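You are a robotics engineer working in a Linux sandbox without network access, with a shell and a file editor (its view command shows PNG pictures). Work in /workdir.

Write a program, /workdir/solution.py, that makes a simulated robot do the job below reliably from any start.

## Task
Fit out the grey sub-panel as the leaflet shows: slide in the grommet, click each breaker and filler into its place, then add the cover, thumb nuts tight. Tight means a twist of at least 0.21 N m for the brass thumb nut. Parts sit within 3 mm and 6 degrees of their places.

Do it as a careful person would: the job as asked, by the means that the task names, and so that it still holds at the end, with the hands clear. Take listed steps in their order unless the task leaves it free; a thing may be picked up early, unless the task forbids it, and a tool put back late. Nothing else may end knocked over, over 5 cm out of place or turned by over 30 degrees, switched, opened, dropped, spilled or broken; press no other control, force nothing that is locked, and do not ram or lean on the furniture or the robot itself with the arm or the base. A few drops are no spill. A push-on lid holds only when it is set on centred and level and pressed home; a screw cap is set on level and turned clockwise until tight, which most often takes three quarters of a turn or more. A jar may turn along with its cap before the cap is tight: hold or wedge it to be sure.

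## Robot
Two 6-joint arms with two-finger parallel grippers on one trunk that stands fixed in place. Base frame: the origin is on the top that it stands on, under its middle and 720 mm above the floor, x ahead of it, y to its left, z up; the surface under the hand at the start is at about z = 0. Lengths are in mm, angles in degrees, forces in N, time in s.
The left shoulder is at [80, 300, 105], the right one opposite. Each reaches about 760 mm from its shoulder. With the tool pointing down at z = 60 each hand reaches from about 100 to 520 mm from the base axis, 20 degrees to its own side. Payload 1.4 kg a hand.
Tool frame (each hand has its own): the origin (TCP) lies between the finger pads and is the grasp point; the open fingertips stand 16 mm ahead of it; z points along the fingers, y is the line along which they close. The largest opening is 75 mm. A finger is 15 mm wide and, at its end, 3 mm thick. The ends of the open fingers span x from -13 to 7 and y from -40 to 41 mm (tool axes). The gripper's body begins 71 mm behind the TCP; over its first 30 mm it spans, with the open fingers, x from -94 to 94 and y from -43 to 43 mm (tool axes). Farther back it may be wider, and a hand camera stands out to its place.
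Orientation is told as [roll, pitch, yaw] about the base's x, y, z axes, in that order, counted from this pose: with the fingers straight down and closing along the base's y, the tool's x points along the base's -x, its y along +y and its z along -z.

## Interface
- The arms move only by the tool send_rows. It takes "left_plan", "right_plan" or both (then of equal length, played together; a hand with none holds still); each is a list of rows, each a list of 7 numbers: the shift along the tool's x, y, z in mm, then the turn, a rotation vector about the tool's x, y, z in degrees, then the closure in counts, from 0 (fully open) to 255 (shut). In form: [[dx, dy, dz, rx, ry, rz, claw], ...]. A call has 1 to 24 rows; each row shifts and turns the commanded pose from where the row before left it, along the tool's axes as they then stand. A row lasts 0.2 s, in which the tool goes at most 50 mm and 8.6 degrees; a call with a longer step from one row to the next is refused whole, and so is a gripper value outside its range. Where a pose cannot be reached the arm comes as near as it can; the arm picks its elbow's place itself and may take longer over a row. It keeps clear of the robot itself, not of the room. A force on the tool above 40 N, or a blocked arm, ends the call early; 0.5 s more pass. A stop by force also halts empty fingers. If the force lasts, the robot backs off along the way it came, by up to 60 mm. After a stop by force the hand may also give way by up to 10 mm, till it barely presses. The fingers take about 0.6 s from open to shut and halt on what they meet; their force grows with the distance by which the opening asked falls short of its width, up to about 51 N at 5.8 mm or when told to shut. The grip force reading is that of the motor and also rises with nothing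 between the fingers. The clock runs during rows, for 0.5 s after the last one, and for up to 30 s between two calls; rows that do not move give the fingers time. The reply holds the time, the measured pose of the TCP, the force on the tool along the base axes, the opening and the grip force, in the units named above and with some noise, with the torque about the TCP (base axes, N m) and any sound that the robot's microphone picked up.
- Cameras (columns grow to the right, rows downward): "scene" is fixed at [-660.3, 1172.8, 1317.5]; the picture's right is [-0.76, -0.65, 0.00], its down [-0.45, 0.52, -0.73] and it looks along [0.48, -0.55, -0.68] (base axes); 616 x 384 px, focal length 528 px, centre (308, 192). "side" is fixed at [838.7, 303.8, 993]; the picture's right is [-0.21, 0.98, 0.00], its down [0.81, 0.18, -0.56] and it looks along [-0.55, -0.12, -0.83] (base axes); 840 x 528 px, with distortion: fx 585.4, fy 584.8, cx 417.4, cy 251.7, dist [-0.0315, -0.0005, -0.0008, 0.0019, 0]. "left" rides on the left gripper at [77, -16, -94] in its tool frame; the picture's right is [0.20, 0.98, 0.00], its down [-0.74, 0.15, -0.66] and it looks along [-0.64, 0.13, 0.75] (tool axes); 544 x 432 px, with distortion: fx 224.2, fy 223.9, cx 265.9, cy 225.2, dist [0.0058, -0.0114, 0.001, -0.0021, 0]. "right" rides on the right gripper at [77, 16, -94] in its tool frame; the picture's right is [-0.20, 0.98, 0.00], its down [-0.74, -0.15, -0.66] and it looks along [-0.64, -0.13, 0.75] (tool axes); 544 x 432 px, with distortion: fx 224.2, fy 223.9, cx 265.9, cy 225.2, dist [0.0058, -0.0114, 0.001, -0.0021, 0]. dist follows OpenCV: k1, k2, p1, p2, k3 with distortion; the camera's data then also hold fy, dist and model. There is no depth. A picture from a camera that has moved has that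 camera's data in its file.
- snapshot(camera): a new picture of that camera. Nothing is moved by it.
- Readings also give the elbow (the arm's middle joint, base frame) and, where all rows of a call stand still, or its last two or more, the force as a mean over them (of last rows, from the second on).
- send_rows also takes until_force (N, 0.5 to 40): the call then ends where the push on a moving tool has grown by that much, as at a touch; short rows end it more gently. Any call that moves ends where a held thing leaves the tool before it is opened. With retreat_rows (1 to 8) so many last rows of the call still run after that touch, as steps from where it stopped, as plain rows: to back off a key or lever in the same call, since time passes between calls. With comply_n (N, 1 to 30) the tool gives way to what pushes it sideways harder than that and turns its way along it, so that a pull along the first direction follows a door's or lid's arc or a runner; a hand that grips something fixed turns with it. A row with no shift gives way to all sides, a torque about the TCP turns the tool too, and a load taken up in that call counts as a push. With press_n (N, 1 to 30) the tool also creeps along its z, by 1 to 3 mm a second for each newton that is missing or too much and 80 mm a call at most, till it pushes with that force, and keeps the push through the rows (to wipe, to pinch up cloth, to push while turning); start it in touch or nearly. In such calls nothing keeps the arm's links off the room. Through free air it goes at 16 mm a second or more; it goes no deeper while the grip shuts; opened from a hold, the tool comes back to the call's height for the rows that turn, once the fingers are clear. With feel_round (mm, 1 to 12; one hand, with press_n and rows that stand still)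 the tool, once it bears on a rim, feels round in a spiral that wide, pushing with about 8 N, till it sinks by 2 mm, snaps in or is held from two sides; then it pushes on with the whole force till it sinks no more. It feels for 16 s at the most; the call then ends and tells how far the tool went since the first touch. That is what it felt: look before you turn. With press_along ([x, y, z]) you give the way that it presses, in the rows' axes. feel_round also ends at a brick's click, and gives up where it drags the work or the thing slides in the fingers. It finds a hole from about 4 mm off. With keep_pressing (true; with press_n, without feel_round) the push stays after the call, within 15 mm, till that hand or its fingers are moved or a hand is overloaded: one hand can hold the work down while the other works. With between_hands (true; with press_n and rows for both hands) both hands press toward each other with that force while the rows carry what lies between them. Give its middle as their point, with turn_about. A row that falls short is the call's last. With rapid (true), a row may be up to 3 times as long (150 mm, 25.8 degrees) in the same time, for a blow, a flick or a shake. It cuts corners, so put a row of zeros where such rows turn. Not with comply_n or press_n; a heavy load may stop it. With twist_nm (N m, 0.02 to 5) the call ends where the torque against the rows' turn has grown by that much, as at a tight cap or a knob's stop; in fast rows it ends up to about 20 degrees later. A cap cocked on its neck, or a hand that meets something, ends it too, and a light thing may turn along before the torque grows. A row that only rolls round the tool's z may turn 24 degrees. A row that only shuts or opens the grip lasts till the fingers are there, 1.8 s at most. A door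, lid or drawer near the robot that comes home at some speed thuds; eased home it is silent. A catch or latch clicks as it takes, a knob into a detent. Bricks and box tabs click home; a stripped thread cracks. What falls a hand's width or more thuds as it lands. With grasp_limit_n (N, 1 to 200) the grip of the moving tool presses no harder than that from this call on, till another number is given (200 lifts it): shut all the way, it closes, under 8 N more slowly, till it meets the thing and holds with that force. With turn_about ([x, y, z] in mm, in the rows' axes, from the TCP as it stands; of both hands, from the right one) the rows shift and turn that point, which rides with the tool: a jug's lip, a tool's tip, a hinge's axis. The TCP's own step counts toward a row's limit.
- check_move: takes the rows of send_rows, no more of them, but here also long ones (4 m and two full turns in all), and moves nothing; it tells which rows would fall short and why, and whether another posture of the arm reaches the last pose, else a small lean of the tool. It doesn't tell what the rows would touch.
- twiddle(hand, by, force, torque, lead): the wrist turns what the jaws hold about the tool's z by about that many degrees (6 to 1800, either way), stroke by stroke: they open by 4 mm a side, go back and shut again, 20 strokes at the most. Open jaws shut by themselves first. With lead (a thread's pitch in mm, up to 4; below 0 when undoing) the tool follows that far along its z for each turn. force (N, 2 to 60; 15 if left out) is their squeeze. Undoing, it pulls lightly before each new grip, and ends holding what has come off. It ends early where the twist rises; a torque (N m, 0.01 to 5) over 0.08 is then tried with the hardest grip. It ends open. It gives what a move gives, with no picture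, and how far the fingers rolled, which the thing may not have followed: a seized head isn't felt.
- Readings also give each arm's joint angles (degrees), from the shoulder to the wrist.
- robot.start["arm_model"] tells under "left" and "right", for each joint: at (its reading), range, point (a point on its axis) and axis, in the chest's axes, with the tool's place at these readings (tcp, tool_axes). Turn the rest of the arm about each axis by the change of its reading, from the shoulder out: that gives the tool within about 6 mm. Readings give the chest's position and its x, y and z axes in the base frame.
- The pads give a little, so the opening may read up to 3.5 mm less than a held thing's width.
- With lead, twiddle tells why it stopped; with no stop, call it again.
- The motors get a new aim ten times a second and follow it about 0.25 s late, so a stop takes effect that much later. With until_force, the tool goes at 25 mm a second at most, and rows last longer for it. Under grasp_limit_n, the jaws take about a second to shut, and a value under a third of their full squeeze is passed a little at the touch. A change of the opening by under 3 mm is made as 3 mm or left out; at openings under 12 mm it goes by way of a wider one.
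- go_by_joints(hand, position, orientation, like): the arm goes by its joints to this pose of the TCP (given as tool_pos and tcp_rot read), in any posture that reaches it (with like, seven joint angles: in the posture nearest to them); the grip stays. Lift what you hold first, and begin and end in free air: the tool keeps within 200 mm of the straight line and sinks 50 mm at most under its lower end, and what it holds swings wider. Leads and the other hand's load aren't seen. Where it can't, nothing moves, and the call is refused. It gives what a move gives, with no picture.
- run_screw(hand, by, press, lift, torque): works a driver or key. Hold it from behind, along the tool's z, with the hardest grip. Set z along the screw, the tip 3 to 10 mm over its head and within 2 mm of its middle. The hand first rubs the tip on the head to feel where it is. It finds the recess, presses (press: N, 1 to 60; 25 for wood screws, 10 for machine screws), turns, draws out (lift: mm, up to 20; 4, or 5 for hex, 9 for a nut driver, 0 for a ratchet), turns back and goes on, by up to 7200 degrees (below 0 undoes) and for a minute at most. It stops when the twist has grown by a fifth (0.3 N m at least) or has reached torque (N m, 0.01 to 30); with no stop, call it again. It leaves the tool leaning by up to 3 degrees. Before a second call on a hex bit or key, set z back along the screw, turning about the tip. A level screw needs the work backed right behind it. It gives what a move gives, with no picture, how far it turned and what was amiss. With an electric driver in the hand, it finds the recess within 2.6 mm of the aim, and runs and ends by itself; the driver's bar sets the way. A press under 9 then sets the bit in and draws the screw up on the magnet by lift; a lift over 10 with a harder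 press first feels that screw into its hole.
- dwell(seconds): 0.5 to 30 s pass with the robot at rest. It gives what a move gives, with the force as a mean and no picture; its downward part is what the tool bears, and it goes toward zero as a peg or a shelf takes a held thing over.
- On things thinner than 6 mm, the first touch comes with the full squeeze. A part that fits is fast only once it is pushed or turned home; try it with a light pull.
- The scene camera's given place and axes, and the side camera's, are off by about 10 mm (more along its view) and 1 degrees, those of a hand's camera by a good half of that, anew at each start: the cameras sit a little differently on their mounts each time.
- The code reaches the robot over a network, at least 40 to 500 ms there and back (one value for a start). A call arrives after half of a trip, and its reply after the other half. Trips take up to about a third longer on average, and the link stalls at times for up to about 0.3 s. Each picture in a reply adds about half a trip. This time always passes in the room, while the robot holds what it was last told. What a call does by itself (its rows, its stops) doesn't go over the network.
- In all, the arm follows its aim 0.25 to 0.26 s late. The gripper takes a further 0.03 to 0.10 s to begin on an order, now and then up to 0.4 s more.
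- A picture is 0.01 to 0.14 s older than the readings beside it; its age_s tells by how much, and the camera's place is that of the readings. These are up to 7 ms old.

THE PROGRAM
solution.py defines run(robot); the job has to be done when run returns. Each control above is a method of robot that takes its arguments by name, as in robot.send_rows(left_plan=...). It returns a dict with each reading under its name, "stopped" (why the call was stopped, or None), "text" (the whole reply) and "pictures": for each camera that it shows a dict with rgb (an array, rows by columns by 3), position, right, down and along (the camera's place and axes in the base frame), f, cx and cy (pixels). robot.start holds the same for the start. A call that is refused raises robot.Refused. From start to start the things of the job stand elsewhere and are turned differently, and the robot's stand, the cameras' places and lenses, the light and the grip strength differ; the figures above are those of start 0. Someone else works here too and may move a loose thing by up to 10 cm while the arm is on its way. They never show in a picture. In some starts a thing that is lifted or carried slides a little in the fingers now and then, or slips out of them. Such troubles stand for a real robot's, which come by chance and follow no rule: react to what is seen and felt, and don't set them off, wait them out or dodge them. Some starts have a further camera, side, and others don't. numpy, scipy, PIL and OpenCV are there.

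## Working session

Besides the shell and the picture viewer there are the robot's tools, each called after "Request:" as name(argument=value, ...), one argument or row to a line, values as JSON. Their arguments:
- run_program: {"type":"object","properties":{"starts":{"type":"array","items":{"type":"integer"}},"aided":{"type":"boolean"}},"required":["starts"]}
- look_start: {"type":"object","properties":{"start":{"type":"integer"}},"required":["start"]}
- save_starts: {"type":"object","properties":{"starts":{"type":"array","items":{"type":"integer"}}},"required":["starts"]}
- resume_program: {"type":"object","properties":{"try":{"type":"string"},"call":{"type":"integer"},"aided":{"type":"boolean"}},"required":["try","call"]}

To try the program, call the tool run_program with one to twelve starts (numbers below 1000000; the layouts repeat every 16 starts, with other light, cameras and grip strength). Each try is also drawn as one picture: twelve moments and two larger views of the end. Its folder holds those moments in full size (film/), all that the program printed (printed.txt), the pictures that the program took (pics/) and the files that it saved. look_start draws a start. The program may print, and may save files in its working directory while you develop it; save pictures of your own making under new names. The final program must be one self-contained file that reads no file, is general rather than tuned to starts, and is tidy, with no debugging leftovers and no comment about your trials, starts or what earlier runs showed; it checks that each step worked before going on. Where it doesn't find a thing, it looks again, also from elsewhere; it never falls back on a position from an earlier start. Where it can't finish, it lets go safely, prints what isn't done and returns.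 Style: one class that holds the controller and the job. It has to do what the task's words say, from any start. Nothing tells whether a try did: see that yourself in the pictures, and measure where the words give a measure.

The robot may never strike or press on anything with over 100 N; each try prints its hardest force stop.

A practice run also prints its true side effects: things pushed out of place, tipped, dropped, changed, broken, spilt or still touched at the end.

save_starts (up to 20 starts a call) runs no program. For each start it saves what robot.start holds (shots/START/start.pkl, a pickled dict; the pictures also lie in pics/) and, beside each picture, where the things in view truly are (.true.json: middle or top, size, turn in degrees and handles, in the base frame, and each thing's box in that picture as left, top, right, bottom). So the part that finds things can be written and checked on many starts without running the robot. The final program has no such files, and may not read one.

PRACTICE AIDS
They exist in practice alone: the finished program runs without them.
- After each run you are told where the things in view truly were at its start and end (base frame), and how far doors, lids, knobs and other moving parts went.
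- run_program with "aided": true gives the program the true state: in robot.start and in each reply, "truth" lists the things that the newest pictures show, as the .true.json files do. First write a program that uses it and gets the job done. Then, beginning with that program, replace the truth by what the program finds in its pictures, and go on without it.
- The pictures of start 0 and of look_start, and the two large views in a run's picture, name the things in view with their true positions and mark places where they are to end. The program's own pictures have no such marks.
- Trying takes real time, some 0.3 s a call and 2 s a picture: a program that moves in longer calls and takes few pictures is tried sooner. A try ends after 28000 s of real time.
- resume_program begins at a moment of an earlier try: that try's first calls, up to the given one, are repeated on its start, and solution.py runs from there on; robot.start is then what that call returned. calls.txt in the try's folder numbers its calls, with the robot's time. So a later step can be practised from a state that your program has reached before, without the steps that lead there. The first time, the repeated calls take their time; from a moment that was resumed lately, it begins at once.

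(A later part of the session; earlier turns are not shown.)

Request:
run_program(
  starts=[0,1,3,4,5,15],
  aided=true,
)

```text
start 0: the program ran to its end; ended at 405 s after 202 calls; force stops 0; side effects: none; picture: runs/029_start0/film.png
truly, at the start (base frame, mm): black cable grommet middle [161.0, 609.0, 17.0], turned 90.0 degrees; grey panel cover middle [289.0, 421.0, 13.0], turned 7.0 degrees; green double breaker middle [449.0, 169.0, 25.0], turned -121.0 degrees; yellow single breaker middle [396.0, -35.0, 12.0], turned 110.0 degrees; blue single breaker middle [514.0, -158.0, 12.0], turned 167.0 degrees; yellow single breaker middle [127.0, -11.0, 12.0], turned 150.0 degrees; white blank filler middle [133.0, -126.0, 12.0], turned 40.0 degrees; blue single breaker middle [400.0, -186.0, 12.0], turned 41.0 degrees; white blank filler middle [286.0, -271.0, 12.0], turned -174.0 degrees; yellow single breaker middle [276.0, -114.0, 12.0], turned 156.0 degrees; blue single breaker middle [115.0, 126.0, 12.0], turned 104.0 degrees; red double breaker middle [234.0, -368.0, 25.0], turned 114.0 degrees; brass thumb nut middle [536.0, 489.0, 9.0], turned -58.0 degrees; brass thumb nut middle [509.0, 405.0, 9.0], turned -110.0 degrees; leaflet middle [609.0, 141.0, 133.0], turned -91.0 degrees
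truly, at the end (base frame, mm): black cable grommet middle [236.0, 124.0, 29.0], turned -67.0 degrees; grey panel cover middle [240.0, 565.0, 13.0], turned 85.0 degrees; green double breaker middle [449.0, 169.0, 25.0], turned -121.0 degrees; yellow single breaker middle [396.0, -35.0, 12.0], turned 110.0 degrees; blue single breaker middle [514.0, -158.0, 12.0], turned 167.0 degrees; yellow single breaker middle [127.0, -11.0, 12.0], turned 150.0 degrees; white blank filler middle [133.0, -126.0, 12.0], turned 40.0 degrees; blue single breaker middle [400.0, -186.0, 12.0], turned 41.0 degrees; white blank filler middle [286.0, -271.0, 12.0], turned -174.0 degrees; yellow single breaker middle [276.0, -114.0, 12.0], turned 156.0 degrees; blue single breaker middle [115.0, 126.0, 12.0], turned 104.0 degrees; red double breaker middle [234.0, -368.0, 25.0], turned 114.0 degrees; brass thumb nut middle [536.0, 489.0, 9.0], turned -58.0 degrees; brass thumb nut middle [509.0, 405.0, 9.0], turned -110.0 degrees; handle dome middle [245.0, -805.0, 16.0], turned -90.0 degrees
70 the grommet has slipped out of the fingers; 154 no grommet is found; 201 no way is found to bring a grommet to its place; 202 no way is found to bring a grommet to its place; 202 no way is found to bring a grommet to its place; 202 no way is found to bring a grommet to its place; 202 no way is found to bring a grommet to its place; 202 no way is found to bring a grommet to its place; 202 no way is found to bring a grommet to its place; 202 no way is found to bring a grommet to its place; 202 no way is found to bring a grommet to its place; 202 no way is found to bring a grommet to its place; 202 no way is found to bring a grommet to its place; 202 no way is found to bring a grommet to its place; 202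 no way is found to bring a grommet to its place; FAILED done 0 calls 202 cpu 121 MB 712

start 1: the program ran to its end; ended at 1339 s after 708 calls; force stops 0; side effects: none; picture: runs/029_start1/film.png
truly, at the start (base frame, mm): black cable grommet middle [187.0, -5.0, 17.0], turned 16.0 degrees; grey panel cover middle [364.0, 133.0, 13.0], turned 0.0 degrees; green double breaker middle [109.0, -474.0, 25.0], turned -87.0 degrees; yellow single breaker middle [180.0, -615.0, 12.0], turned -44.0 degrees; blue single breaker middle [530.0, -519.0, 12.0], turned -75.0 degrees; yellow single breaker middle [463.0, -88.0, 12.0], turned -42.0 degrees; white blank filler middle [389.0, -442.0, 12.0], turned 29.0 degrees; blue single breaker middle [288.0, -458.0, 12.0], turned 59.0 degrees; white blank filler middle [457.0, -632.0, 12.0], turned -178.0 degrees; yellow single breaker middle [186.0, -356.0, 12.0], turned 137.0 degrees; blue single breaker middle [386.0, -352.0, 12.0], turned -81.0 degrees; red double breaker middle [480.0, -357.0, 25.0], turned 85.0 degrees; brass thumb nut middle [369.0, -17.0, 9.0], turned 24.0 degrees; brass thumb nut middle [189.0, 302.0, 9.0], turned -76.0 degrees
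truly, at the end (base frame, mm): black cable grommet middle [362.0, -184.0, 29.0], turned -90.0 degrees; grey panel cover middle [418.0, 273.0, 13.0], turned -22.0 degrees; green double breaker middle [109.0, -474.0, 25.0], turned -87.0 degrees; yellow single breaker middle [180.0, -615.0, 12.0], turned -44.0 degrees; blue single breaker middle [530.0, -519.0, 12.0], turned -75.0 degrees; yellow single breaker middle [172.0, 65.0, 12.0], turned 32.0 degrees; white blank filler middle [389.0, -442.0, 12.0], turned 29.0 degrees; blue single breaker middle [288.0, -458.0, 12.0], turned 59.0 degrees; white blank filler middle [457.0, -632.0, 12.0], turned -178.0 degrees; yellow single breaker middle [186.0, -356.0, 12.0], turned 137.0 degrees; blue single breaker middle [386.0, -352.0, 12.0], turned -81.0 degrees; red double breaker middle [480.0, -357.0, 25.0], turned 85.0 degrees; brass thumb nut middle [369.0, -17.0, 9.0], turned 24.0 degrees; brass thumb nut middle [189.0, 302.0, 9.0], turned -76.0 degrees
77 the grommet is not where it was; 121 the grommet has slipped out of the fingers; 202 no grommet is found; 245 no way is found to bring a grommet to its place; 246 no way is found to bring a grommet to its place; 257 the fingers do not hold the grommet as they should; 345 no grommet is found; 426 no grommet is found; 508 no grommet is found; 579 no grommet is found; 660 no grommet is found; 707 no way is found to bring a grommet to its place; 708 no way is found to bring a grommet to its place; FAILED done 0 calls 708 cpu 258 MB 767

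start 3: the program ran to its end; ended at 3454 s after 1528 calls; force stops 0; side effects: none; picture: runs/029_start3/film.png
truly, at the start (base frame, mm): black cable grommet middle [71.0, 500.0, 17.0], turned -76.0 degrees; grey panel cover middle [351.0, 455.0, 13.0], turned -11.0 degrees; green double breaker middle [247.0, -83.0, 25.0], turned 15.0 degrees; yellow single breaker middle [289.0, -191.0, 12.0], turned 12.0 degrees; blue single breaker middle [187.0, -307.0, 12.0], turned -158.0 degrees; yellow single breaker middle [451.0, -290.0, 12.0], turned 143.0 degrees; white blank filler middle [465.0, 98.0, 12.0], turned -106.0 degrees; blue single breaker middle [298.0, -313.0, 12.0], turned -170.0 degrees; white blank filler middle [385.0, -149.0, 12.0], turned 147.0 degrees; yellow single breaker middle [436.0, 12.0, 12.0], turned -88.0 degrees; blue single breaker middle [135.0, -168.0, 12.0], turned 21.0 degrees; red double breaker middle [124.0, -59.0, 25.0], turned 56.0 degrees; brass thumb nut middle [331.0, 655.0, 9.0], turned 93.0 degrees; brass thumb nut middle [153.0, 611.0, 9.0], turned -64.0 degrees; leaflet middle [619.0, 126.0, 133.0], turned -91.0 degrees
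truly, at the end (base frame, mm): black cable grommet middle [188.0, 135.0, 43.0], turned 2.0 degrees; grey panel cover middle [351.0, 455.0, 13.0], turned -11.0 degrees; green double breaker middle [340.0, 191.0, 45.0], turned 90.0 degrees; yellow single breaker middle [339.0, 153.0, 46.0], turned -90.0 degrees; blue single breaker middle [187.0, -307.0, 12.0], turned -158.0 degrees; yellow single breaker middle [451.0, -290.0, 12.0], turned 143.0 degrees; white blank filler middle [465.0, 98.0, 12.0], turned -106.0 degrees; blue single breaker middle [298.0, -313.0, 12.0], turned -170.0 degrees; white blank filler middle [386.0, -148.0, 12.0], turned -34.0 degrees; yellow single breaker middle [339.0, 103.0, 45.0], turned -90.0 degrees; blue single breaker middle [340.0, 128.0, 45.0], turned 90.0 degrees; red double breaker middle [124.0, -59.0, 25.0], turned 56.0 degrees; brass thumb nut middle [331.0, 655.0, 9.0], turned 93.0 degrees; brass thumb nut middle [153.0, 611.0, 9.0], turned -64.0 degrees; handle dome middle [245.0, -805.0, 16.0], turned -90.0 degrees
75 the grommet has slipped out of the fingers; 157 no grommet is found; 238 no grommet is found; 327 no grommet is found; 410 no grommet is found; 497 no grommet is found; 580 no grommet is found; 664 no grommet is found; 746 no grommet is found; 832 no grommet is found; 914 no grommet is found; 994 no way is found to bring a grommet to its place; 1288 the blue has slipped out of the fingers; 1325 the blue has slipped out of the fingers; 1365 the fingers do not hold the blue as they should; 1476 the yellow has slipped out of the fingers; done 5 calls 1528 cpu 485 MB 598

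start 4: the program ran to its end; ended at 946 s after 510 calls; force stops 0; side effects: none; picture: runs/029_start4/film.png
truly, at the start (base frame, mm): black cable grommet middle [354.0, 372.0, 17.0], turned 34.0 degrees; grey panel cover middle [293.0, 220.0, 13.0], turned -3.0 degrees; green double breaker middle [210.0, -388.0, 25.0], turned -124.0 degrees; yellow single breaker middle [414.0, -462.0, 12.0], turned -137.0 degrees; blue single breaker middle [307.0, -393.0, 12.0], turned 59.0 degrees; yellow single breaker middle [453.0, -179.0, 12.0], turned -66.0 degrees; white blank filler middle [436.0, -71.0, 12.0], turned -150.0 degrees; blue single breaker middle [159.0, -288.0, 12.0], turned -100.0 degrees; white blank filler middle [316.0, -519.0, 12.0], turned 14.0 degrees; yellow single breaker middle [115.0, -2.0, 12.0], turned 162.0 degrees; blue single breaker middle [328.0, -283.0, 12.0], turned -162.0 degrees; red double breaker middle [412.0, -297.0, 25.0], turned 5.0 degrees; brass thumb nut middle [459.0, 157.0, 9.0], turned -11.0 degrees; brass thumb nut middle [425.0, 397.0, 9.0], turned 140.0 degrees; leaflet middle [604.0, -85.0, 133.0], turned -90.0 degrees
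truly, at the end (base frame, mm): black cable grommet middle [189.0, -60.0, 39.0], turned -90.0 degrees; grey panel cover middle [293.0, 220.0, 13.0], turned -3.0 degrees; green double breaker middle [340.0, -9.0, 45.0], turned -90.0 degrees; yellow single breaker middle [340.0, -48.0, 45.0], turned -91.0 degrees; blue single breaker middle [340.0, -73.0, 45.0], turned 89.0 degrees; yellow single breaker middle [340.0, -98.0, 45.0], turned 90.0 degrees; white blank filler middle [436.0, -71.0, 12.0], turned 84.0 degrees; blue single breaker middle [159.0, -288.0, 12.0], turned -100.0 degrees; white blank filler middle [316.0, -519.0, 12.0], turned 14.0 degrees; yellow single breaker middle [105.0, -48.0, 12.0], turned -101.0 degrees; blue single breaker middle [328.0, -283.0, 12.0], turned -162.0 degrees; red double breaker middle [412.0, -297.0, 25.0], turned 5.0 degrees; brass thumb nut middle [459.0, 157.0, 9.0], turned -11.0 degrees; brass thumb nut middle [425.0, 397.0, 9.0], turned 140.0 degrees
254 the blue has slipped out of the fingers; 408 the yellow has slipped out of the fingers; done 5 calls 510 cpu 94 MB 520

start 5: the program ran to its end; ended at 866 s after 394 calls; force stops 0; side effects: none; picture: runs/029_start5/film.png
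truly, at the start (base frame, mm): black cable grommet middle [299.0, 269.0, 17.0], turned -88.0 degrees; grey panel cover middle [327.0, 62.0, 13.0], turned 2.0 degrees; green double breaker middle [337.0, -738.0, 25.0], turned 72.0 degrees; yellow single breaker middle [388.0, -548.0, 12.0], turned -89.0 degrees; blue single breaker middle [42.0, -512.0, 12.0], turned -136.0 degrees; yellow single breaker middle [218.0, -535.0, 12.0], turned -130.0 degrees; white blank filler middle [393.0, -432.0, 12.0], turned 103.0 degrees; blue single breaker middle [200.0, -768.0, 12.0], turned 130.0 degrees; white blank filler middle [194.0, -631.0, 12.0], turned -95.0 degrees; yellow single breaker middle [327.0, -645.0, 12.0], turned 150.0 degrees; blue single breaker middle [168.0, -404.0, 12.0], turned 5.0 degrees; red double breaker middle [517.0, -550.0, 25.0], turned -38.0 degrees; brass thumb nut middle [104.0, -76.0, 9.0], turned -25.0 degrees; brass thumb nut middle [463.0, 238.0, 9.0], turned -66.0 degrees; leaflet middle [620.0, -271.0, 133.0], turned -89.0 degrees
truly, at the end (base frame, mm): black cable grommet middle [308.0, -486.0, 7.0], turned 93.0 degrees; grey panel cover middle [327.0, 62.0, 13.0], turned 2.0 degrees; green double breaker middle [337.0, -738.0, 25.0], turned 72.0 degrees; yellow single breaker middle [421.0, -700.0, 12.0], turned -89.0 degrees; blue single breaker middle [42.0, -512.0, 12.0], turned -136.0 degrees; yellow single breaker middle [227.0, -520.0, 12.0], turned 80.0 degrees; white blank filler middle [147.0, -473.0, 12.0], turned -95.0 degrees; blue single breaker middle [200.0, -768.0, 12.0], turned 130.0 degrees; white blank filler middle [194.0, -631.0, 12.0], turned -95.0 degrees; yellow single breaker middle [327.0,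 -645.0, 12.0], turned 150.0 degrees; blue single breaker middle [121.0, -569.0, 12.0], turned 21.0 degrees; red double breaker middle [517.0, -550.0, 25.0], turned -38.0 degrees; brass thumb nut middle [104.0, -76.0, 9.0], turned -25.0 degrees; brass thumb nut middle [463.0, 238.0, 9.0], turned -66.0 degrees
123 the grommet has slipped out of the fingers; 171 the grommet is not where it was; FAILED done 0 calls 394 cpu 301 MB 667

start 15: the program ran to its end; ended at 1533 s after 690 calls; force stops 1, the hardest at 42 N; side effects: none; picture: runs/029_start15/film.png
truly, at the start (base frame, mm): black cable grommet middle [110.0, 515.0, 17.0], turned 114.0 degrees; grey panel cover middle [457.0, 546.0, 13.0], turned -1.0 degrees; green double breaker middle [307.0, -175.0, 25.0], turned -179.0 degrees; yellow single breaker middle [409.0, -108.0, 12.0], turned 18.0 degrees; blue single breaker middle [189.0, -374.0, 12.0], turned -177.0 degrees; yellow single breaker middle [227.0, -278.0, 12.0], turned 33.0 degrees; white blank filler middle [46.0, -112.0, 12.0], turned 148.0 degrees; blue single breaker middle [334.0, -282.0, 12.0], turned -147.0 degrees; white blank filler middle [75.0, 103.0, 12.0], turned -130.0 degrees; yellow single breaker middle [450.0, 25.0, 12.0], turned -111.0 degrees; blue single breaker middle [506.0, -141.0, 12.0], turned 139.0 degrees; red double breaker middle [303.0, -74.0, 25.0], turned -143.0 degrees; brass thumb nut middle [53.0, 508.0, 9.0], turned -83.0 degrees; brass thumb nut middle [267.0, 667.0, 9.0], turned -94.0 degrees; leaflet middle [622.0, 150.0, 133.0], turned -90.0 degrees
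truly, at the end (base frame, mm): black cable grommet middle [188.0, 140.0, 39.0], turned -90.0 degrees; grey panel cover middle [457.0, 546.0, 13.0], turned -1.0 degrees; green double breaker middle [340.0, 192.0, 45.0], turned 90.0 degrees; yellow single breaker middle [340.0, 153.0, 45.0], turned 90.0 degrees; blue single breaker middle [189.0, -374.0, 12.0], turned -177.0 degrees; yellow single breaker middle [227.0, -278.0, 12.0], turned 33.0 degrees; white blank filler middle [46.0, -112.0, 12.0], turned 148.0 degrees; blue single breaker middle [334.0, -282.0, 12.0], turned -147.0 degrees; white blank filler middle [75.0, 103.0, 12.0], turned -130.0 degrees; yellow single breaker middle [340.0, 102.0, 45.0], turned -90.0 degrees; blue single breaker middle [340.0, 128.0, 45.0], turned -90.0 degrees; red double breaker middle [303.0, -74.0, 25.0], turned -143.0 degrees; brass thumb nut middle [53.0, 508.0, 9.0], turned -83.0 degrees; brass thumb nut middle [267.0, 667.0, 9.0], turned -94.0 degrees; handle dome middle [245.0, -805.0, 16.0], turned -90.0 degrees
115 the grommet is not where it was; 123 the grommet is not where it was; 205 the green has slipped out of the fingers; 249 the green has met something on its way down; 359 the yellow has slipped out of the fingers; 585 the yellow has slipped out of the fingers; done 5 calls 690 cpu 172 MB 567
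```

```bash
cd /workdir && ls src runs | head -80 && wc -l src/*.py && cat x7.py && cat x4.py && grep -n "(3, 0, 0, -74" src/*.py; grep -n "def body" -A22 src/e_look.py
```

```text
runs:
016_start0
016_start1
016_start10
016_start5
020_start5
025_start0
025_start11
025_start12
025_start2
025_start4
025_start7
025_start9
026_start0
026_start2
026_start7
027_start1
027_start10
027_start11
027_start12
027_start13
027_start14
027_start15
027_start3
027_start4
027_start6
027_start8
027_start9
028_start0
029_start0
029_start1
029_start15
029_start3
029_start4
029_start5

src:
a_geom.py
b_shapes.py
c_sight.py
c_stray.py
d_filter.py
e_look.py
f_move.py
g_plan.py
h_survey.py
i_handle.py
j_job.py
z_run.py
   120 src/a_geom.py
   334 src/b_shapes.py
   224 src/c_sight.py
   124 src/c_stray.py
   169 src/d_filter.py
   213 src/e_look.py
   206 src/f_move.py
   144 src/g_plan.py
   159 src/h_survey.py
   118 src/i_handle.py
   206 src/j_job.py
    18 src/z_run.py
  2035 total
MAXERR[0]=40
DROP=0.6;UPTO=5
def run(robot):
    rng=np.random.default_rng(int(robot.start['pictures']['left']['rgb'].sum()))
    dropped=set();old=PanelFitter.fit_in
    def fit_in(s,move,place):
        arm=move.arm
        if s.done not in dropped and rng.random()<DROP:
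            for _ in range(50):
                p=shift(*rng.uniform((-115,-135),(115,135)),0)@s.panel.pose;T=move.pose.copy()
                if place.kind!='cover': T[:2,3]=p[:2,3]
                else: T[:2,3]+=rng.normal(size=2)*50
                T[Z,3]=max(T[Z,3]+place.lift,86)+rng.uniform(0,25);q=s.eased(arm,s.tool_for(arm,T))[0]
                if np.isfinite(q).all() and s.clearance(arm,q[None],arm.width,s.obstacles(arm))[0]>10: break
            dropped.add(s.done);s.travel(arm,q);log('DROP',place.kind,(inverse(s.panel.pose)@T)[:3,3].round())
            s.set_fingers(arm,min(75,arm.width+12));s.glide(arm,shift(z=40)@s.tool(arm));s.set_fingers(arm,0)
        dropped.add(s.done)
        return old(s,move,place)
    PanelFitter.fit_in=fit_in
    J=begin(robot,STATE,CALL)
    try:
        if not STATE:
            J.find_panel()
            for arm in J.arms: J.calibrate(arm)
            J.seek(INVENTORY,None,40)
        else:
            dropped.add(J.done);J.tidy_hand(J.working)
        for place in PLACES[J.done:UPTO]: J.fill(place)
        for arm in J.arms: J.park(arm)
    except Exception: J.flush();log(traceback.format_exc());print('FAILED',end=' ')
    print('done',J.done,'calls',J.robot.n,'cpu %.0f'%time.process_time(),'MB',__import__('resource').getrusage(0).ru_maxrss//1000)
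def run(robot):
    J=begin(robot,STATE,CALL)
    try:
        if not STATE: J.work()
        else:
            if any(a.load for a in J.arms) or TIDY: J.tidy_hand(J.working)
            for place in PLACES[J.done:]: J.fill(place)
            for arm in J.arms: J.park(arm)
    except Exception: J.flush();log(traceback.format_exc());print('FAILED',end=' ')
    print('done',J.done,'calls',J.robot.n,'cpu %.0f'%time.process_time(),'MB',__import__('resource').getrusage(0).ru_maxrss//1000)
TIDY=False
src/b_shapes.py:26:    rows += [(2, x, 0, 60, 48, 0) for x in (50, 115, 180, 245)] + [(3, 0, 0, -74, 52, 0), (6, -44, 0, -125, 42, 0)]
2:    def body(self, arm, margin=0):
3-        """An arm's links and hand as boxes, for the other arm to avoid and for pictures to leave out."""
4-        links = self.links(arm)
5-        boxes = [("other", about(42), about(42), (0, 300), links[1]), ("other", (0, 290), about(42), (10, 105), links[2]),
6-                 ("other", about(48), about(48), (-120, 0), links[3]),
7-                 ("other", (-94, 107), about(60), (-166, -70), links[6]), ("other", (-65, 7), about(60), (-70, 16), links[6])]
8-        form = shape(boxes)
9-        form.half += margin
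10-        return Record(kind="arm", shape=form, pose=np.eye(4))
11-
12-    def surroundings(self):
13-        """The walls, and what lies beyond this work place."""
14-        middle = self.panel.pose[Y, 3] if self.panel else -280
15-        wall, end = middle + WALL_BESIDE_PANEL, middle - WALL_BESIDE_PANEL - 30
16-        boxes = [("other", (720, 900), about(2000), (0, 900)), ("other", (-200, 900), (wall, wall + 200), (0, 900)),
17-                 ("other", (-2000, -70), about(2000), (-1, 0)), ("other", about(2000), (end - 2000, end), (-1, 0))]
18-        return [FIXTURES] + [Record(shape=shape([box]), pose=np.eye(4)) for box in boxes]
19-
20-    def scenery(self, view, skip=None):
21-        """All that may show in a picture."""
22-        return [thing for thing in self.things + [view.arm.load] if thing and thing is not skip] + view.others
23-
24-    def neighbours(self, view, thing, pose):
```

```bash
cd /workdir && cat src/a_geom.py src/b_shapes.py
```

```text
"""Fit out the sub-panel: grommet, breakers and fillers, cover and thumb nuts.

Lengths are in mm and angles in degrees; a pose is a 4 x 4 matrix. The hand cameras
find the things and, in the same filter, the errors of the arms' own readings.
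"""
import itertools
import re
from types import SimpleNamespace as Record

import cv2
import numpy as np
from scipy.spatial.transform import Rotation

X, Y, Z = 0, 1, 2
BATCH = 40000  # So many pairs of a point or ray and a box are worked out at once.


def shift(x=0.0, y=0.0, z=0.0):
    """A translation; arrays give a stack of them."""
    offset = np.stack(np.broadcast_arrays(x, y, z), -1)
    pose = np.tile(np.eye(4), offset.shape[:-1] + (1, 1))
    pose[..., :3, 3] = offset
    return pose


def turn(axis, degrees):
    """A rotation about a coordinate axis; an array gives a stack of them."""
    angle = np.radians(degrees)
    pose = np.tile(np.eye(4), np.shape(angle) + (1, 1))
    i, j = (axis + 1) % 3, (axis + 2) % 3
    pose[..., i, i] = pose[..., j, j] = np.cos(angle)
    pose[..., j, i] = np.sin(angle)
    pose[..., i, j] = -np.sin(angle)
    return pose


def nudge(pose, twist):
    """The pose shifted, and turned about its own origin, along its parent's axes."""
    twist = np.asarray(twist, float)
    moved = shift(*(pose[:3, 3] + twist[..., :3]).T)
    moved[..., :3, :3] = Rotation.from_rotvec(twist[..., 3:], degrees=True).as_matrix() @ pose[:3, :3]
    return moved


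def twist_between(start, end):
    """The twist with which nudge takes start to end."""
    spin = Rotation.from_matrix(end[..., :3, :3] @ np.swapaxes(start[..., :3, :3], -1, -2))
    return np.concatenate([end[..., :3, 3] - start[..., :3, 3], spin.as_rotvec(degrees=True)], -1)


def inverse(pose):
    return np.linalg.inv(pose)


def carry(pose, points):
    """Points of the pose's frame, told in its parent's."""
    return points @ np.swapaxes(pose[..., :3, :3], -1, -2) + pose[..., None, :3, 3]


def norm(vectors):
    return np.linalg.norm(vectors, axis=-1)


def grid(*axes):
    """Every combination of the values, one array for each axis."""
    return [a.ravel() for a in np.meshgrid(*axes, indexing="ij")]


# The arms: six turning joints, each after a fixed step from the one before.
DOWN = turn(Y, 180)
JOINT_AXES = (Z, Y, Y, Y, X, Z)
JOINT_STEPS = shift(*np.transpose([(60, 0, 105), (20, 0, 0), (0, 0, 264), (245, 0, 60), (0, 0, -74), (0, 0, 0)]))
WRIST_TO_TOOL = DOWN @ shift(44, 0, 166.3)
JOINT_LOW = np.array([-144, -84, -68, -170, -84, -114])
JOINT_HIGH = np.array([144, 110, 81, -4.5, 84, 114])
SHOULDER_Y = 300

# An arm's errors, by their spread: for each joint an offset, a gain, a sag under the hand's weight
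# and play; then the shift of the hand on the wrist, and the shift and turn of its camera.
ARM_ERRORS = np.array([3, 3, 3, 3, 3, 3,
                       0.1, 0.25, 0.15, 0.15, 0.1, 0.1,
                       0.01, 0.07, 0.04, 0.8, 1.3, 0.1,
                       0.13, 0.07, 0.09, 0.12, 0.15, 0.08,
                       0.8, 0.8, 0.8, 5, 5, 5, 0.5, 0.5, 0.5])
TRUNK_ERRORS = np.array([4, 0.15, 1.2])  # Its height, roll and pitch over the table.
JOINT_ERRORS, PLAY, HAND_ERROR, MOUNT_ERROR = slice(0, 24), slice(18, 24), slice(24, 27), slice(27, 33)


def chain(side, joints):
    """The frames of the six links and of the tool; side is 1 on the left, -1 on the right."""
    frame, frames = shift(y=side * SHOULDER_Y), []
    for i, axis in enumerate(JOINT_AXES):
        frame = frame @ JOINT_STEPS[i] @ turn(axis, joints[..., i])
        frames.append(frame)
    return np.stack(frames + [frame @ WRIST_TO_TOOL], -3)


def solve_joints(side, tool):
    """The joint angles for tool poses; NaN where the arm is too short."""
    wrist = shift(-60, -side * SHOULDER_Y, -105) @ tool @ inverse(WRIST_TO_TOOL)
    swing = np.arctan2(wrist[..., Y, 3], wrist[..., X, 3])
    wrist = turn(Z, -np.degrees(swing)) @ wrist
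    pitch = np.arctan2(wrist[..., X, Z], wrist[..., Z, Z])
    roll = -np.arcsin(np.clip(wrist[..., Y, Z], -1, 1))
    spin = np.arctan2(wrist[..., Y, X], wrist[..., Y, Y])
    out, up = wrist[..., X, 3] - 20 + 74 * np.sin(pitch), wrist[..., Z, 3] + 74 * np.cos(pitch)
    upper, fore, span = 264, np.hypot(245, 60), np.hypot(out, up)
    with np.errstate(invalid="ignore"):
        lean = np.arctan2(out, up) - np.arccos((upper**2 + span**2 - fore**2) / (2 * upper * span))
        bend = np.arctan2(245, -60) - np.arccos((upper**2 + fore**2 - span**2) / (2 * upper * fore))
    return np.degrees(np.stack([swing, lean, bend, pitch - lean - bend, roll, spin], -1))


def error_terms(side, joints):
    """What each joint's offset, gain, sag and play is multiplied by at these joint angles."""
    links = chain(side, joints)
    levers = carry(links[..., 6, :, :], np.array([[-40.0, 0, -110]])) - links[..., :6, :3, 3]
    axes = np.stack([links[..., i, :3, axis] for i, axis in enumerate(JOINT_AXES)], -2)
    ones = np.ones_like(joints)
    return np.stack([ones, np.radians(joints), np.cross(axes, levers)[..., Z] / -100, ones], -2)


# The hands, told for the right one; the left one is its mirror image in y.
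OPEN_WIDTH = 75.0
FINGER_OUTLINES = {
    -1: ((5.9, -23.1, -70.9), (5.6, -23.4, -47.7), (5.6, -8.1, -10.8), (5.5, -5.5, 4.3), (5.7, -3.1, 16.3),
         (5.8, 0.3, 14.5), (-7.2, -0.4, 15.3), (-53.5, -2.3, -38.8)),
    1: ((-63.4, 2.6, -47.6), (-9.3, -1.0, 10.6), (4.8, -0.6, 16.5), (6.0, 1.9, 15.9), (5.7, 4.7, 1.3),
        (6.2, 6.6, -11.5), (5.8, 24.4, -53.5), (6.6, 23.7, -61.5), (-17.5, 16.7, -66.0)),
}


def claw_for(width):
    return int(round(np.clip(255 * (1 - width / OPEN_WIDTH), 0, 255)))


def camera_pose(picture):
    pose = shift(*picture["position"])
    pose[:3, :3] = Rotation.from_matrix(np.transpose([picture[axis] for axis in ("right", "down", "along")])).as_matrix()
    return pose


def arm_spheres(side):
    """Rows of link, x, y, z, radius and finger (-1, 1, or 0 for none) that cover an arm with its hand shut."""
    rows = [(1, 0, 0, z, 48, 0) for z in (165, 215, 264)]
    rows += [(2, x, 0, 60, 48, 0) for x in (50, 115, 180, 245)] + [(3, 0, 0, -74, 52, 0), (6, -44, 0, -125, 42, 0)]
    rows += [(6, x, y, -84, 13, 0) for x in (-83, -57, -31, -5) for y in (-32, -11, 11, 32)]
    rows += [(6, x, y - 16 * side, z, 14, 0) for x, z in ((88, -91), (96, -104), (70, -110)) for y in (-11, 11)]
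    rows += [(6, 30, -8 * side, -115, 16, 0)] + [(6, -88, y, -61, 12.3, 0) for y in (-46, -23, 0, 23, 46)]
    for z in (14.5, 9, 3, -4, -11, -22, -35, -48, -62):
        radius = np.interp(z, (-48, -11, 4, 16), (11.5, 4, 2.7, 1.5))
        edge = np.interp(z, (-48, 16), (-62, -6))
        for sign in (-1, 1):
            rows += [(6, x, sign * radius, z, radius, sign) for x in np.linspace(edge + radius, 6 - radius, 3)]
            rows += [(6, x, 0, z, 0, sign) for x in (edge, 6) if z > -40]
    return np.array(rows)


# Colours come in clouds: brightness against the table's (as a logarithm), redness, greenness, and their spreads.
CLOUDS = {
    "wood": [(0.2, 0.17, 0.01, 0.11, 0.05, 0.014), (0.05, 0.28, 0.01, 0.14, 0.06, 0.014), (-0.15, 0.35, 0.01, 0.18, 0.06, 0.015),
             (-0.5, 0.32, 0.01, 0.3, 0.055, 0.017)],
    "dark": [(-0.42, -0.03, -0.01, 0.3, 0.05, 0.014), (-0.15, 0.03, 0.005, 0.2, 0.05, 0.015), (-1.45, 0.13, -0.01, 0.35, 0.11, 0.02)],
    "sheen": [(0.22, 0.03, 0.005, 0.14, 0.035, 0.012)],
    "shade": [(-0.25, 0.06, 0.003, 0.22, 0.03, 0.01)],
    "light": [(0.46, -0.06, 0, 0.17, 0.06, 0.014)],
    "glare": [(0.55, 0.07, 0.015, 0.15, 0.04, 0.014)],
    "yellow": [(0.42, 0.2, 0.04, 0.15, 0.07, 0.018), (0.25, 0.43, 0.1, 0.24, 0.1, 0.03), (-0.3, 0.85, 0.19, 0.5, 0.13, 0.06)],
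    "red": [(0.08, 0.4, -0.2, 0.25, 0.13, 0.05), (-0.5, 1.0, -0.46, 0.45, 0.25, 0.13)],
    "green": [(0.1, -0.15, 0.28, 0.25, 0.07, 0.1), (-0.6, -0.2, 0.58, 0.5, 0.16, 0.18)],
    "blue": [(0.2, -0.48, -0.06, 0.23, 0.13, 0.02), (-0.5, -0.75, -0.09, 0.45, 0.22, 0.03)],
}

# The things are made of boxes. Each material has its clouds and its usual colour on a top and on a side.
MATERIALS = {
    "wood": ("wood", (0.52, 0.40, 0.28)),
    "steel": ("light glare sheen shade dark", (0.56, 0.57, 0.58), (0.38, 0.41, 0.43)),
    "floor": ("light glare sheen shade dark", (0.36, 0.39, 0.41)),
    "base": ("dark shade sheen", (0.20, 0.20, 0.21), (0.08, 0.08, 0.08)),
    "copper": ("wood dark shade glare yellow red", (0.90, 0.60, 0.42), (0.22, 0.12, 0.08)),
    "stud": ("light glare sheen shade dark", (0.75, 0.75, 0.75), (0.50, 0.52, 0.53)),
    "body": ("dark shade sheen", (0.17, 0.17, 0.18)),
    "blue": ("blue", (0.20, 0.36, 0.70)),
    "yellow": ("yellow glare", (0.77, 0.57, 0.14)),
    "red": ("red", (0.68, 0.13, 0.12)),
    "green": ("green", (0.18, 0.48, 0.23)),
    "white": ("light glare sheen shade", (0.74, 0.73, 0.70)),
    "plate": ("light glare sheen shade", (0.60, 0.61, 0.62)),
    "paper": ("light glare sheen shade dark yellow red green blue", (0.74, 0.73, 0.70)),
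    "rubber": ("dark shade sheen", (0.12, 0.12, 0.13)),
    "brass": ("yellow glare light", (0.62, 0.43, 0.10)),
    "other": (" ".join(CLOUDS), (0, 0, 0)),
}
NUMBER = {name: number for number, name in enumerate(MATERIALS)}


def shape(boxes):
    """Boxes (material, x range, y range, z range[, pose]) as arrays, with points along their edges."""
    boxes = [(*box, np.eye(4))[:5] for box in boxes]
    spans = np.array([box[1:4] for box in boxes], float)
    frames = np.array([box[4] for box in boxes]) @ shift(*spans.mean(-1).T)
    half = np.ptp(spans, axis=-1) / 2
    corners = carry(frames, half[:, None] * list(itertools.product((-1, 1), repeat=3))).reshape(-1, 3)
    middle = (corners.min(0) + corners.max(0)) / 2
    radius = norm(corners - middle).max()
    edges = [np.zeros((0, 6))]
    for box, frame, size in zip(boxes, frames, half):
        for axis in np.flatnonzero(size > 1.9) if box[0] != "other" else ():
            count = max(1, int(2 * size[axis] / np.clip(radius / 25, 2.5, 8)))
            spots = np.roll(np.transpose(grid((2 * np.arange(count) + 1) / count - 1, (-1, 1), (-1, 1))), axis, 1)
            edges.append(np.c_[carry(frame, spots * size), np.tile(frame[:3, axis], (len(spots), 1))])
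    edges = np.vstack(edges)
    spans = zip(corners.min(0), corners.max(0))
    lattice = np.transpose(grid(*(np.linspace(low, high, min(int((high - low) / 22) + 2, 12)) for low, high in spans)))
    return Record(boxes=boxes, frames=frames, half=half, material=np.array([NUMBER[box[0]] for box in boxes]), edges=edges,
                  corners=corners, middle=middle, radius=radius, footprint=lattice,
                  landmarks=corners[:8][np.argsort(corners[:8, Z])[:4]],
                  hull=np.r_[corners[::len(corners) // 50 + 1], edges[::len(edges) // 60 + 1, :3]])


def placed(pose, boxes):
    return [(*box[:4], pose @ box[4]) for box in boxes]


def about(half, centre=0.0):
    return centre - half, centre + half


def disc(material, radius, height, sides):
    chord = about(radius * np.tan(np.pi / sides))
    return [(material, about(radius), chord, height, turn(Z, 360 * i / sides)) for i in range(sides // 2)]


WALL_BESIDE_PANEL = 690.0
SIGHT = 350.0
BACK_OFF = 45.0
LIFT = 35.0
PITCH = 25.4
ROW_X = 45.0
SEAT_Z = 14.0
RIM_Z = 55.6
STUD_Y = 103.0
STUD_TOP = 76.6
THREAD_PITCH = 1.0
THREAD_TURN = 2160.0
TIGHT = 0.36
NOTCH = (-106.5, 0.0, 25.6)


def panel_boxes():
    """The panel's x points away from its notch."""
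    boxes = [("floor", about(105), about(122), (0, 3)), ("steel", (105, 108), about(125), (0, RIM_Z)),
             ("steel", (-108, -105), about(18), (0, NOTCH[Z])), ("base", about(81.6), about(81.6), (3, SEAT_Z)),
             ("copper", about(8), about(78), (SEAT_Z, 15.8))]
    for s in (-1, 1):
        boxes += [("steel", about(105), about(1.5, s * 123.5), (0, RIM_Z)),
                  ("steel", (-108, -105), (s * 18, s * 125), (0, RIM_Z)),
                  ("steel", about(11.7), (s * 125, s * 146.8), (0, 2.5)),
                  ("stud", about(5.1), about(5.1, s * STUD_Y), (3, 54.7)),
                  ("stud", about(2.3), about(2.3, s * STUD_Y), (54.7, STUD_TOP))]
        boxes += [("base", about(1.8, s * x), about(78), (SEAT_Z, 20.2)) for x in (13.2, 76.8)]
        boxes += [("base", about(81.6), (s * 78, s * 81.6), (SEAT_Z, 20.2))]
        boxes += [("copper", about(12, s * ROW_X), about(1.22, (i - 2.5) * PITCH), (SEAT_Z, 21.5)) for i in range(6)]
    return boxes


def breaker_boxes(colour, poles):
    """A breaker stands on its z = 0, with its length along x."""
    half = poles * PITCH / 2 - 0.4
    boxes = [("body", about(29), about(half), (0, 40)), (colour, about(18), about(half), (40, 54))]
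    return boxes + ([("rubber", about(3.25), about(half - 6.2), (54, 61))] if colour != "white" else [])


def cover_boxes():
    """The cover's axes are the panel's when it is on."""
    sheet = (0, 2.5)
    boxes = [("plate", about(25), about(78), sheet), ("rubber", about(6.25), about(30), (sheet[1], 26))]
    for s in (-1, 1):
        boxes += [("plate", (s * 65, s * 108), about(125), sheet), ("plate", about(65), (s * 78, s * 125), sheet)]
    return boxes


POLES = {"green": 2, "red": 2, "blue": 1, "yellow": 1, "white": 1}
SHAPES = {
    **{colour: shape(breaker_boxes(colour, poles)) for colour, poles in POLES.items()},
    "panel": shape(panel_boxes()),
    "cover": shape(cover_boxes()),
    "grommet": shape([("rubber", about(2.2), about(18), (4, 34))]
                     + [("rubber", (s * 2.2, s * 7), about(22), (0, 34)) for s in (-1, 1)]),
    "nut": shape(disc("brass", 13.4, (6.5, 18), 16) + disc("brass", 6.5, (0, 6.5), 6)),
    "leaflet": shape([("paper", (0, 3), about(210), (0, 301), shift(z=3) @ turn(Y, 30))]),
}


# The ways in which each kind can rest, and whether they are usual.
UPRIGHT, ON_SIDE, ON_END, UPSIDE_DOWN = np.eye(4), turn(X, 90), turn(Y, 90), turn(X, 180)
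TUMBLES = {**{colour: [(UPRIGHT, 1), (ON_SIDE, 1), (ON_END, 0)] for colour in POLES},
           "white": [(UPRIGHT, 1), (ON_SIDE, 1), (ON_END, 0), (UPSIDE_DOWN, 0)], "grommet": [(UPRIGHT, 1), (ON_END, 0)],
           "nut": [(UPRIGHT, 1), (ON_SIDE, 0), (UPSIDE_DOWN, 0)], "cover": [(UPRIGHT, 1)], "leaflet": [(UPRIGHT, 1)]}


def resting(kind, tumble):
    """The pose in which a thing, so tumbled, rests on the table over the origin."""
    corners = carry(tumble, SHAPES[kind].corners)
    low, high = corners.min(0), corners.max(0)
    return shift(*-(low + high)[:2] / 2, -low[Z]) @ tumble


def askew(kind, poses):
    """For each pose: 0 in a usual way of resting, 1 in an unusual one, else 2."""
    return np.min([np.where(norm(poses[:, Z, :3] - tumble[Z, :3]) < 0.01, 1 - usual, 2) for tumble, usual in TUMBLES[kind]], 0)


def grasps(frame, width, yaws, tilts, fitting_tilt=-1, aside=0):
    """Grasps from above whose fingertips reach 6 mm past the frame's origin; at yaw 0 they close along its y."""
    return [Record(tool=frame @ turn(Z, yaw) @ DOWN @ shift(aside) @ turn(Y, tilt) @ shift(z=-10), width=width,
                   opening=min(width + 22, OPEN_WIDTH), tilt=abs(tilt), fits=abs(tilt) <= fitting_tilt, cost=aside / 4)
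            for yaw in yaws for tilt in sorted({*tilts, *np.negative(tilts)})]


def breaker_grasps(colour, poles):
    height = SHAPES[colour].corners[:, Z].max()
    return (grasps(shift(z=26), 58, (90, 270), (0, 8, 16, 30, 60, 75, 90, 105, 120, 135), 16)
            + grasps(shift(z=30), 58, (90, 270), (37, 42, 45, 48, 53))
            + grasps(shift(z=31), 58, (90, 270), (0, 8, 16), 16, aside=12.3 * poles - 8.3)
            + grasps(shift(z=26), poles * PITCH - 0.8, (0, 180), (0, 20, 45, 70, 90, 110))
            + grasps(shift(z=height / 2) @ turn(X, 90), height, (0, 180), (0, 20, 40, 140, 160, 180)))


GRASPS = {
    **{colour: breaker_grasps(colour, poles) for colour, poles in POLES.items()},
    "grommet": grasps(shift(z=21), 14, (90, 270), (0, 10, 20, 32, 44), 10)
    + grasps(shift(z=24), 14, (90, 270), (20, 35), 35) + grasps(shift(z=19), 44, (0, 180), (0, 20, 45, 70, 90, 110)),
    "cover": grasps(shift(z=14.5), 12.5, (90, 270), (0, 10, 20, 30, 40), 40),
    "nut": grasps(shift(z=11), 28, range(0, 360, 30), (0,), 0) + grasps(shift(z=13), 28, range(0, 360, 30), (20, 35, 45))
    + grasps(shift(z=9), 28, range(0, 360, 30), (135,)),
}


def spare_grasps(thing, random):
    """Random grasps from above by any two opposite faces, for a thing that lies in a tight spot or askew."""
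    form, holds = thing.shape, []
    solid = np.concatenate([carry(frame, np.transpose(grid(*(np.linspace(-size, size, int(size / 1.5) + 2) for size in half))))
                            for frame, half in zip(form.frames, form.half)])
    origins = random.choice(solid[norm(solid - form.middle) < 45], 9000)
    closings = random.choice(np.array([np.eye(4), turn(Z, 90), turn(X, 90)]), len(origins))
    tools = random.choice(form.frames, len(origins)) @ closings @ turn(Y, random.uniform(0, 360, len(origins)))
    tools[:, :3, 3] = origins
    tools = tools @ turn(Z, random.choice((0, 180), len(origins))) @ shift(z=-10)
    for tool in tools[(thing.pose @ tools)[:, Z, Z] < -0.65][:1000]:
        points = carry(inverse(tool), solid)
        x, y, z = points.T
        between = (z < 15) & (x < 5) & (x > np.interp(z, (-48, 16), (-62, -6)))
        low, high = y[between].min(initial=0), y[between].max(initial=0)
        pads = [points[between & (z > -8) & (np.abs(y - face) < 0.5), ::2] for face in (low, high)]
        if 6 < high - low < 66 and min(map(len, pads)) > 5 and z[(np.abs(x) < 94) & (np.abs(y) < 62)].min() > -45:
            patch = (np.minimum(pads[0].max(0), pads[1].max(0)) - np.maximum(pads[0].min(0), pads[1].min(0))).min()
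            margin = min(random.choice((9, 14, 22)), OPEN_WIDTH - high + low)
            holds += [Record(tool=tool @ shift(y=(low + high) / 2), width=high - low, opening=high - low + margin, tilt=0,
                             fits=False, cost=30 / max(patch, 1) + 20 / margin)] * int(patch > 4)
    return holds


def row_of_places(x, colours):
    """The places of a row, from the panel's left; each is entered a little aside from the one before."""
    ends = np.cumsum([POLES[colour] for colour in colours])
    return [Record(kind=colour, pose=shift(x, (3 - end + POLES[colour] / 2) * PITCH, SEAT_Z),
                   lift=72, level=11, entered=5.2, home=2, aside=-5 * (end > POLES[colour])) for colour, end in zip(colours, ends)]


# What the leaflet shows, in its order. A part comes in from the height lift, is aimed at the height level
# is in below the height entered, and home below the height home.
PLACES = [Record(kind="grommet", pose=shift(*NOTCH) @ shift(z=-4), lift=50, level=37, entered=24, home=6, aside=0),
          *row_of_places(ROW_X, ("green", "yellow", "blue", "yellow", "white")),
          *row_of_places(-ROW_X, ("blue", "white", "yellow", "blue", "red")),
          Record(kind="cover", pose=shift(z=RIM_Z), lift=45, level=25, entered=5, home=3, aside=0),
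          *(Record(kind="nut", pose=shift(0, y, RIM_Z + 2.5), lift=40, level=22, entered=11, home=11, aside=0)
            for y in (STUD_Y, -STUD_Y))]
INVENTORY = [place.kind for place in PLACES] + ["leaflet"]


def gaps(points, frames, half):
    """The distance from each point to the nearest of the boxes; below zero inside one."""
    back, parts = inverse(frames).transpose(1, 0, 2)[:3], []
    for part in np.array_split(points, 1 + len(points) * len(half) // BATCH):
        beyond = np.abs(back[..., :3] @ part.T + back[..., 3:]) - half.T[..., None]
        parts.append((np.sqrt((beyond.clip(0) ** 2).sum(0)) + beyond.max(0).clip(None, 0)).min(0))
    return np.concatenate(parts)


def centred(grip, nominal):
    """A thing's pose in the tool's frame once the fingers have shut on it: they centre and square it."""
    _, _, _, _, tilt, _ = twist_between(nominal, grip)
    pivot = carry(grip @ inverse(nominal), np.zeros((1, 3)))[0]
    return shift(pivot[X], 0, pivot[Z]) @ turn(Y, tilt) @ nominal


def room_around(points, radii, things):
    """How far each of the spheres is from the nearest of the things, up to 40 mm."""
    room, radii = np.full(points.shape[:-1], 40.0), np.broadcast_to(radii, points.shape[:-1])
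    low, high = points - (radii + 40)[..., None], points + (radii + 40)[..., None]
    for thing in things:
        corners = carry(thing.pose, thing.shape.corners)
        near = np.ones(room.shape, bool)
        for axis in (Z, Y, X):
            near &= (low[..., axis] < corners[:, axis].max()) & (high[..., axis] > corners[:, axis].min())
        if near.any():
            distances = gaps(points[near], thing.pose @ thing.shape.frames, thing.shape.half) - radii[near]
            room[near] = np.minimum(room[near], distances)
    return room


def cheapest_chain(costs, is_goal, step_cost=6):
    """The cheapest way from pose 0 to a goal in up to four moves, as (grasp, pose) pairs, with its cost.

    costs[pose, grasp] is paid at both ends of a move."""
    values, choices = np.where(is_goal, 0, np.inf), []
    for _ in range(4):
        arrivals = costs + values[:, None]
        departures = costs + arrivals.min(0) + step_cost
        choices.append((departures.argmin(1), arrivals.argmin(0)))
        values = np.where(is_goal, 0, departures.min(1))
    steps, pose = [], 0
    for grasp_at, pose_by in reversed(choices):
        if not is_goal[pose]:
            steps.append((grasp_at[pose], pose_by[grasp_at[pose]]))
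            pose = steps[-1][1]
    return values[0], steps


def gather(things):
    """The boxes of several things, in the base frame."""
    return Record(frames=np.concatenate([thing.pose @ thing.shape.frames for thing in things]),
                  half=np.concatenate([thing.shape.half for thing in things]),
                  material=np.concatenate([thing.shape.material for thing in things]))


def cast(eyes, rays, boxes):
    """For each ray, from one eye or its own: how far along it the first box lies, its material and how level the face is."""
    if len(rays) * len(boxes.half) > 2 * BATCH:
        parts = np.array_split(np.arange(len(rays)), len(rays) * len(boxes.half) // BATCH + 1)
        results = [cast(eyes[part] if eyes.ndim > 1 else eyes, rays[part], boxes) for part in parts]
        return [np.concatenate(result) for result in zip(*results)]
    back = inverse(boxes.frames).transpose(1, 0, 2)[:3].astype(np.float32)
    start = back[..., :3] @ np.float32(eyes).reshape(-1, 3).T + back[..., 3:]
    slope = 1 / (back[..., :3] @ np.float32(rays).T + 1e-12)
    middle, spread = -start * slope, np.float32(boxes.half.T[..., None]) * np.abs(slope)
    entries = middle - spread
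    entry = entries.max(0)
    entry[(entry > (middle + spread).min(0)) | (entry < 0)] = np.inf
    box, ray = entry.argmin(0), np.arange(len(rays))
    hit = np.isfinite(entry[box, ray])
    level = np.where(hit, boxes.frames[box, Z, entries[:, box, ray].argmax(0)] ** 2, 1)
    return entry[box, ray], np.where(hit, boxes.material[box], NUMBER["wood"]), level
```

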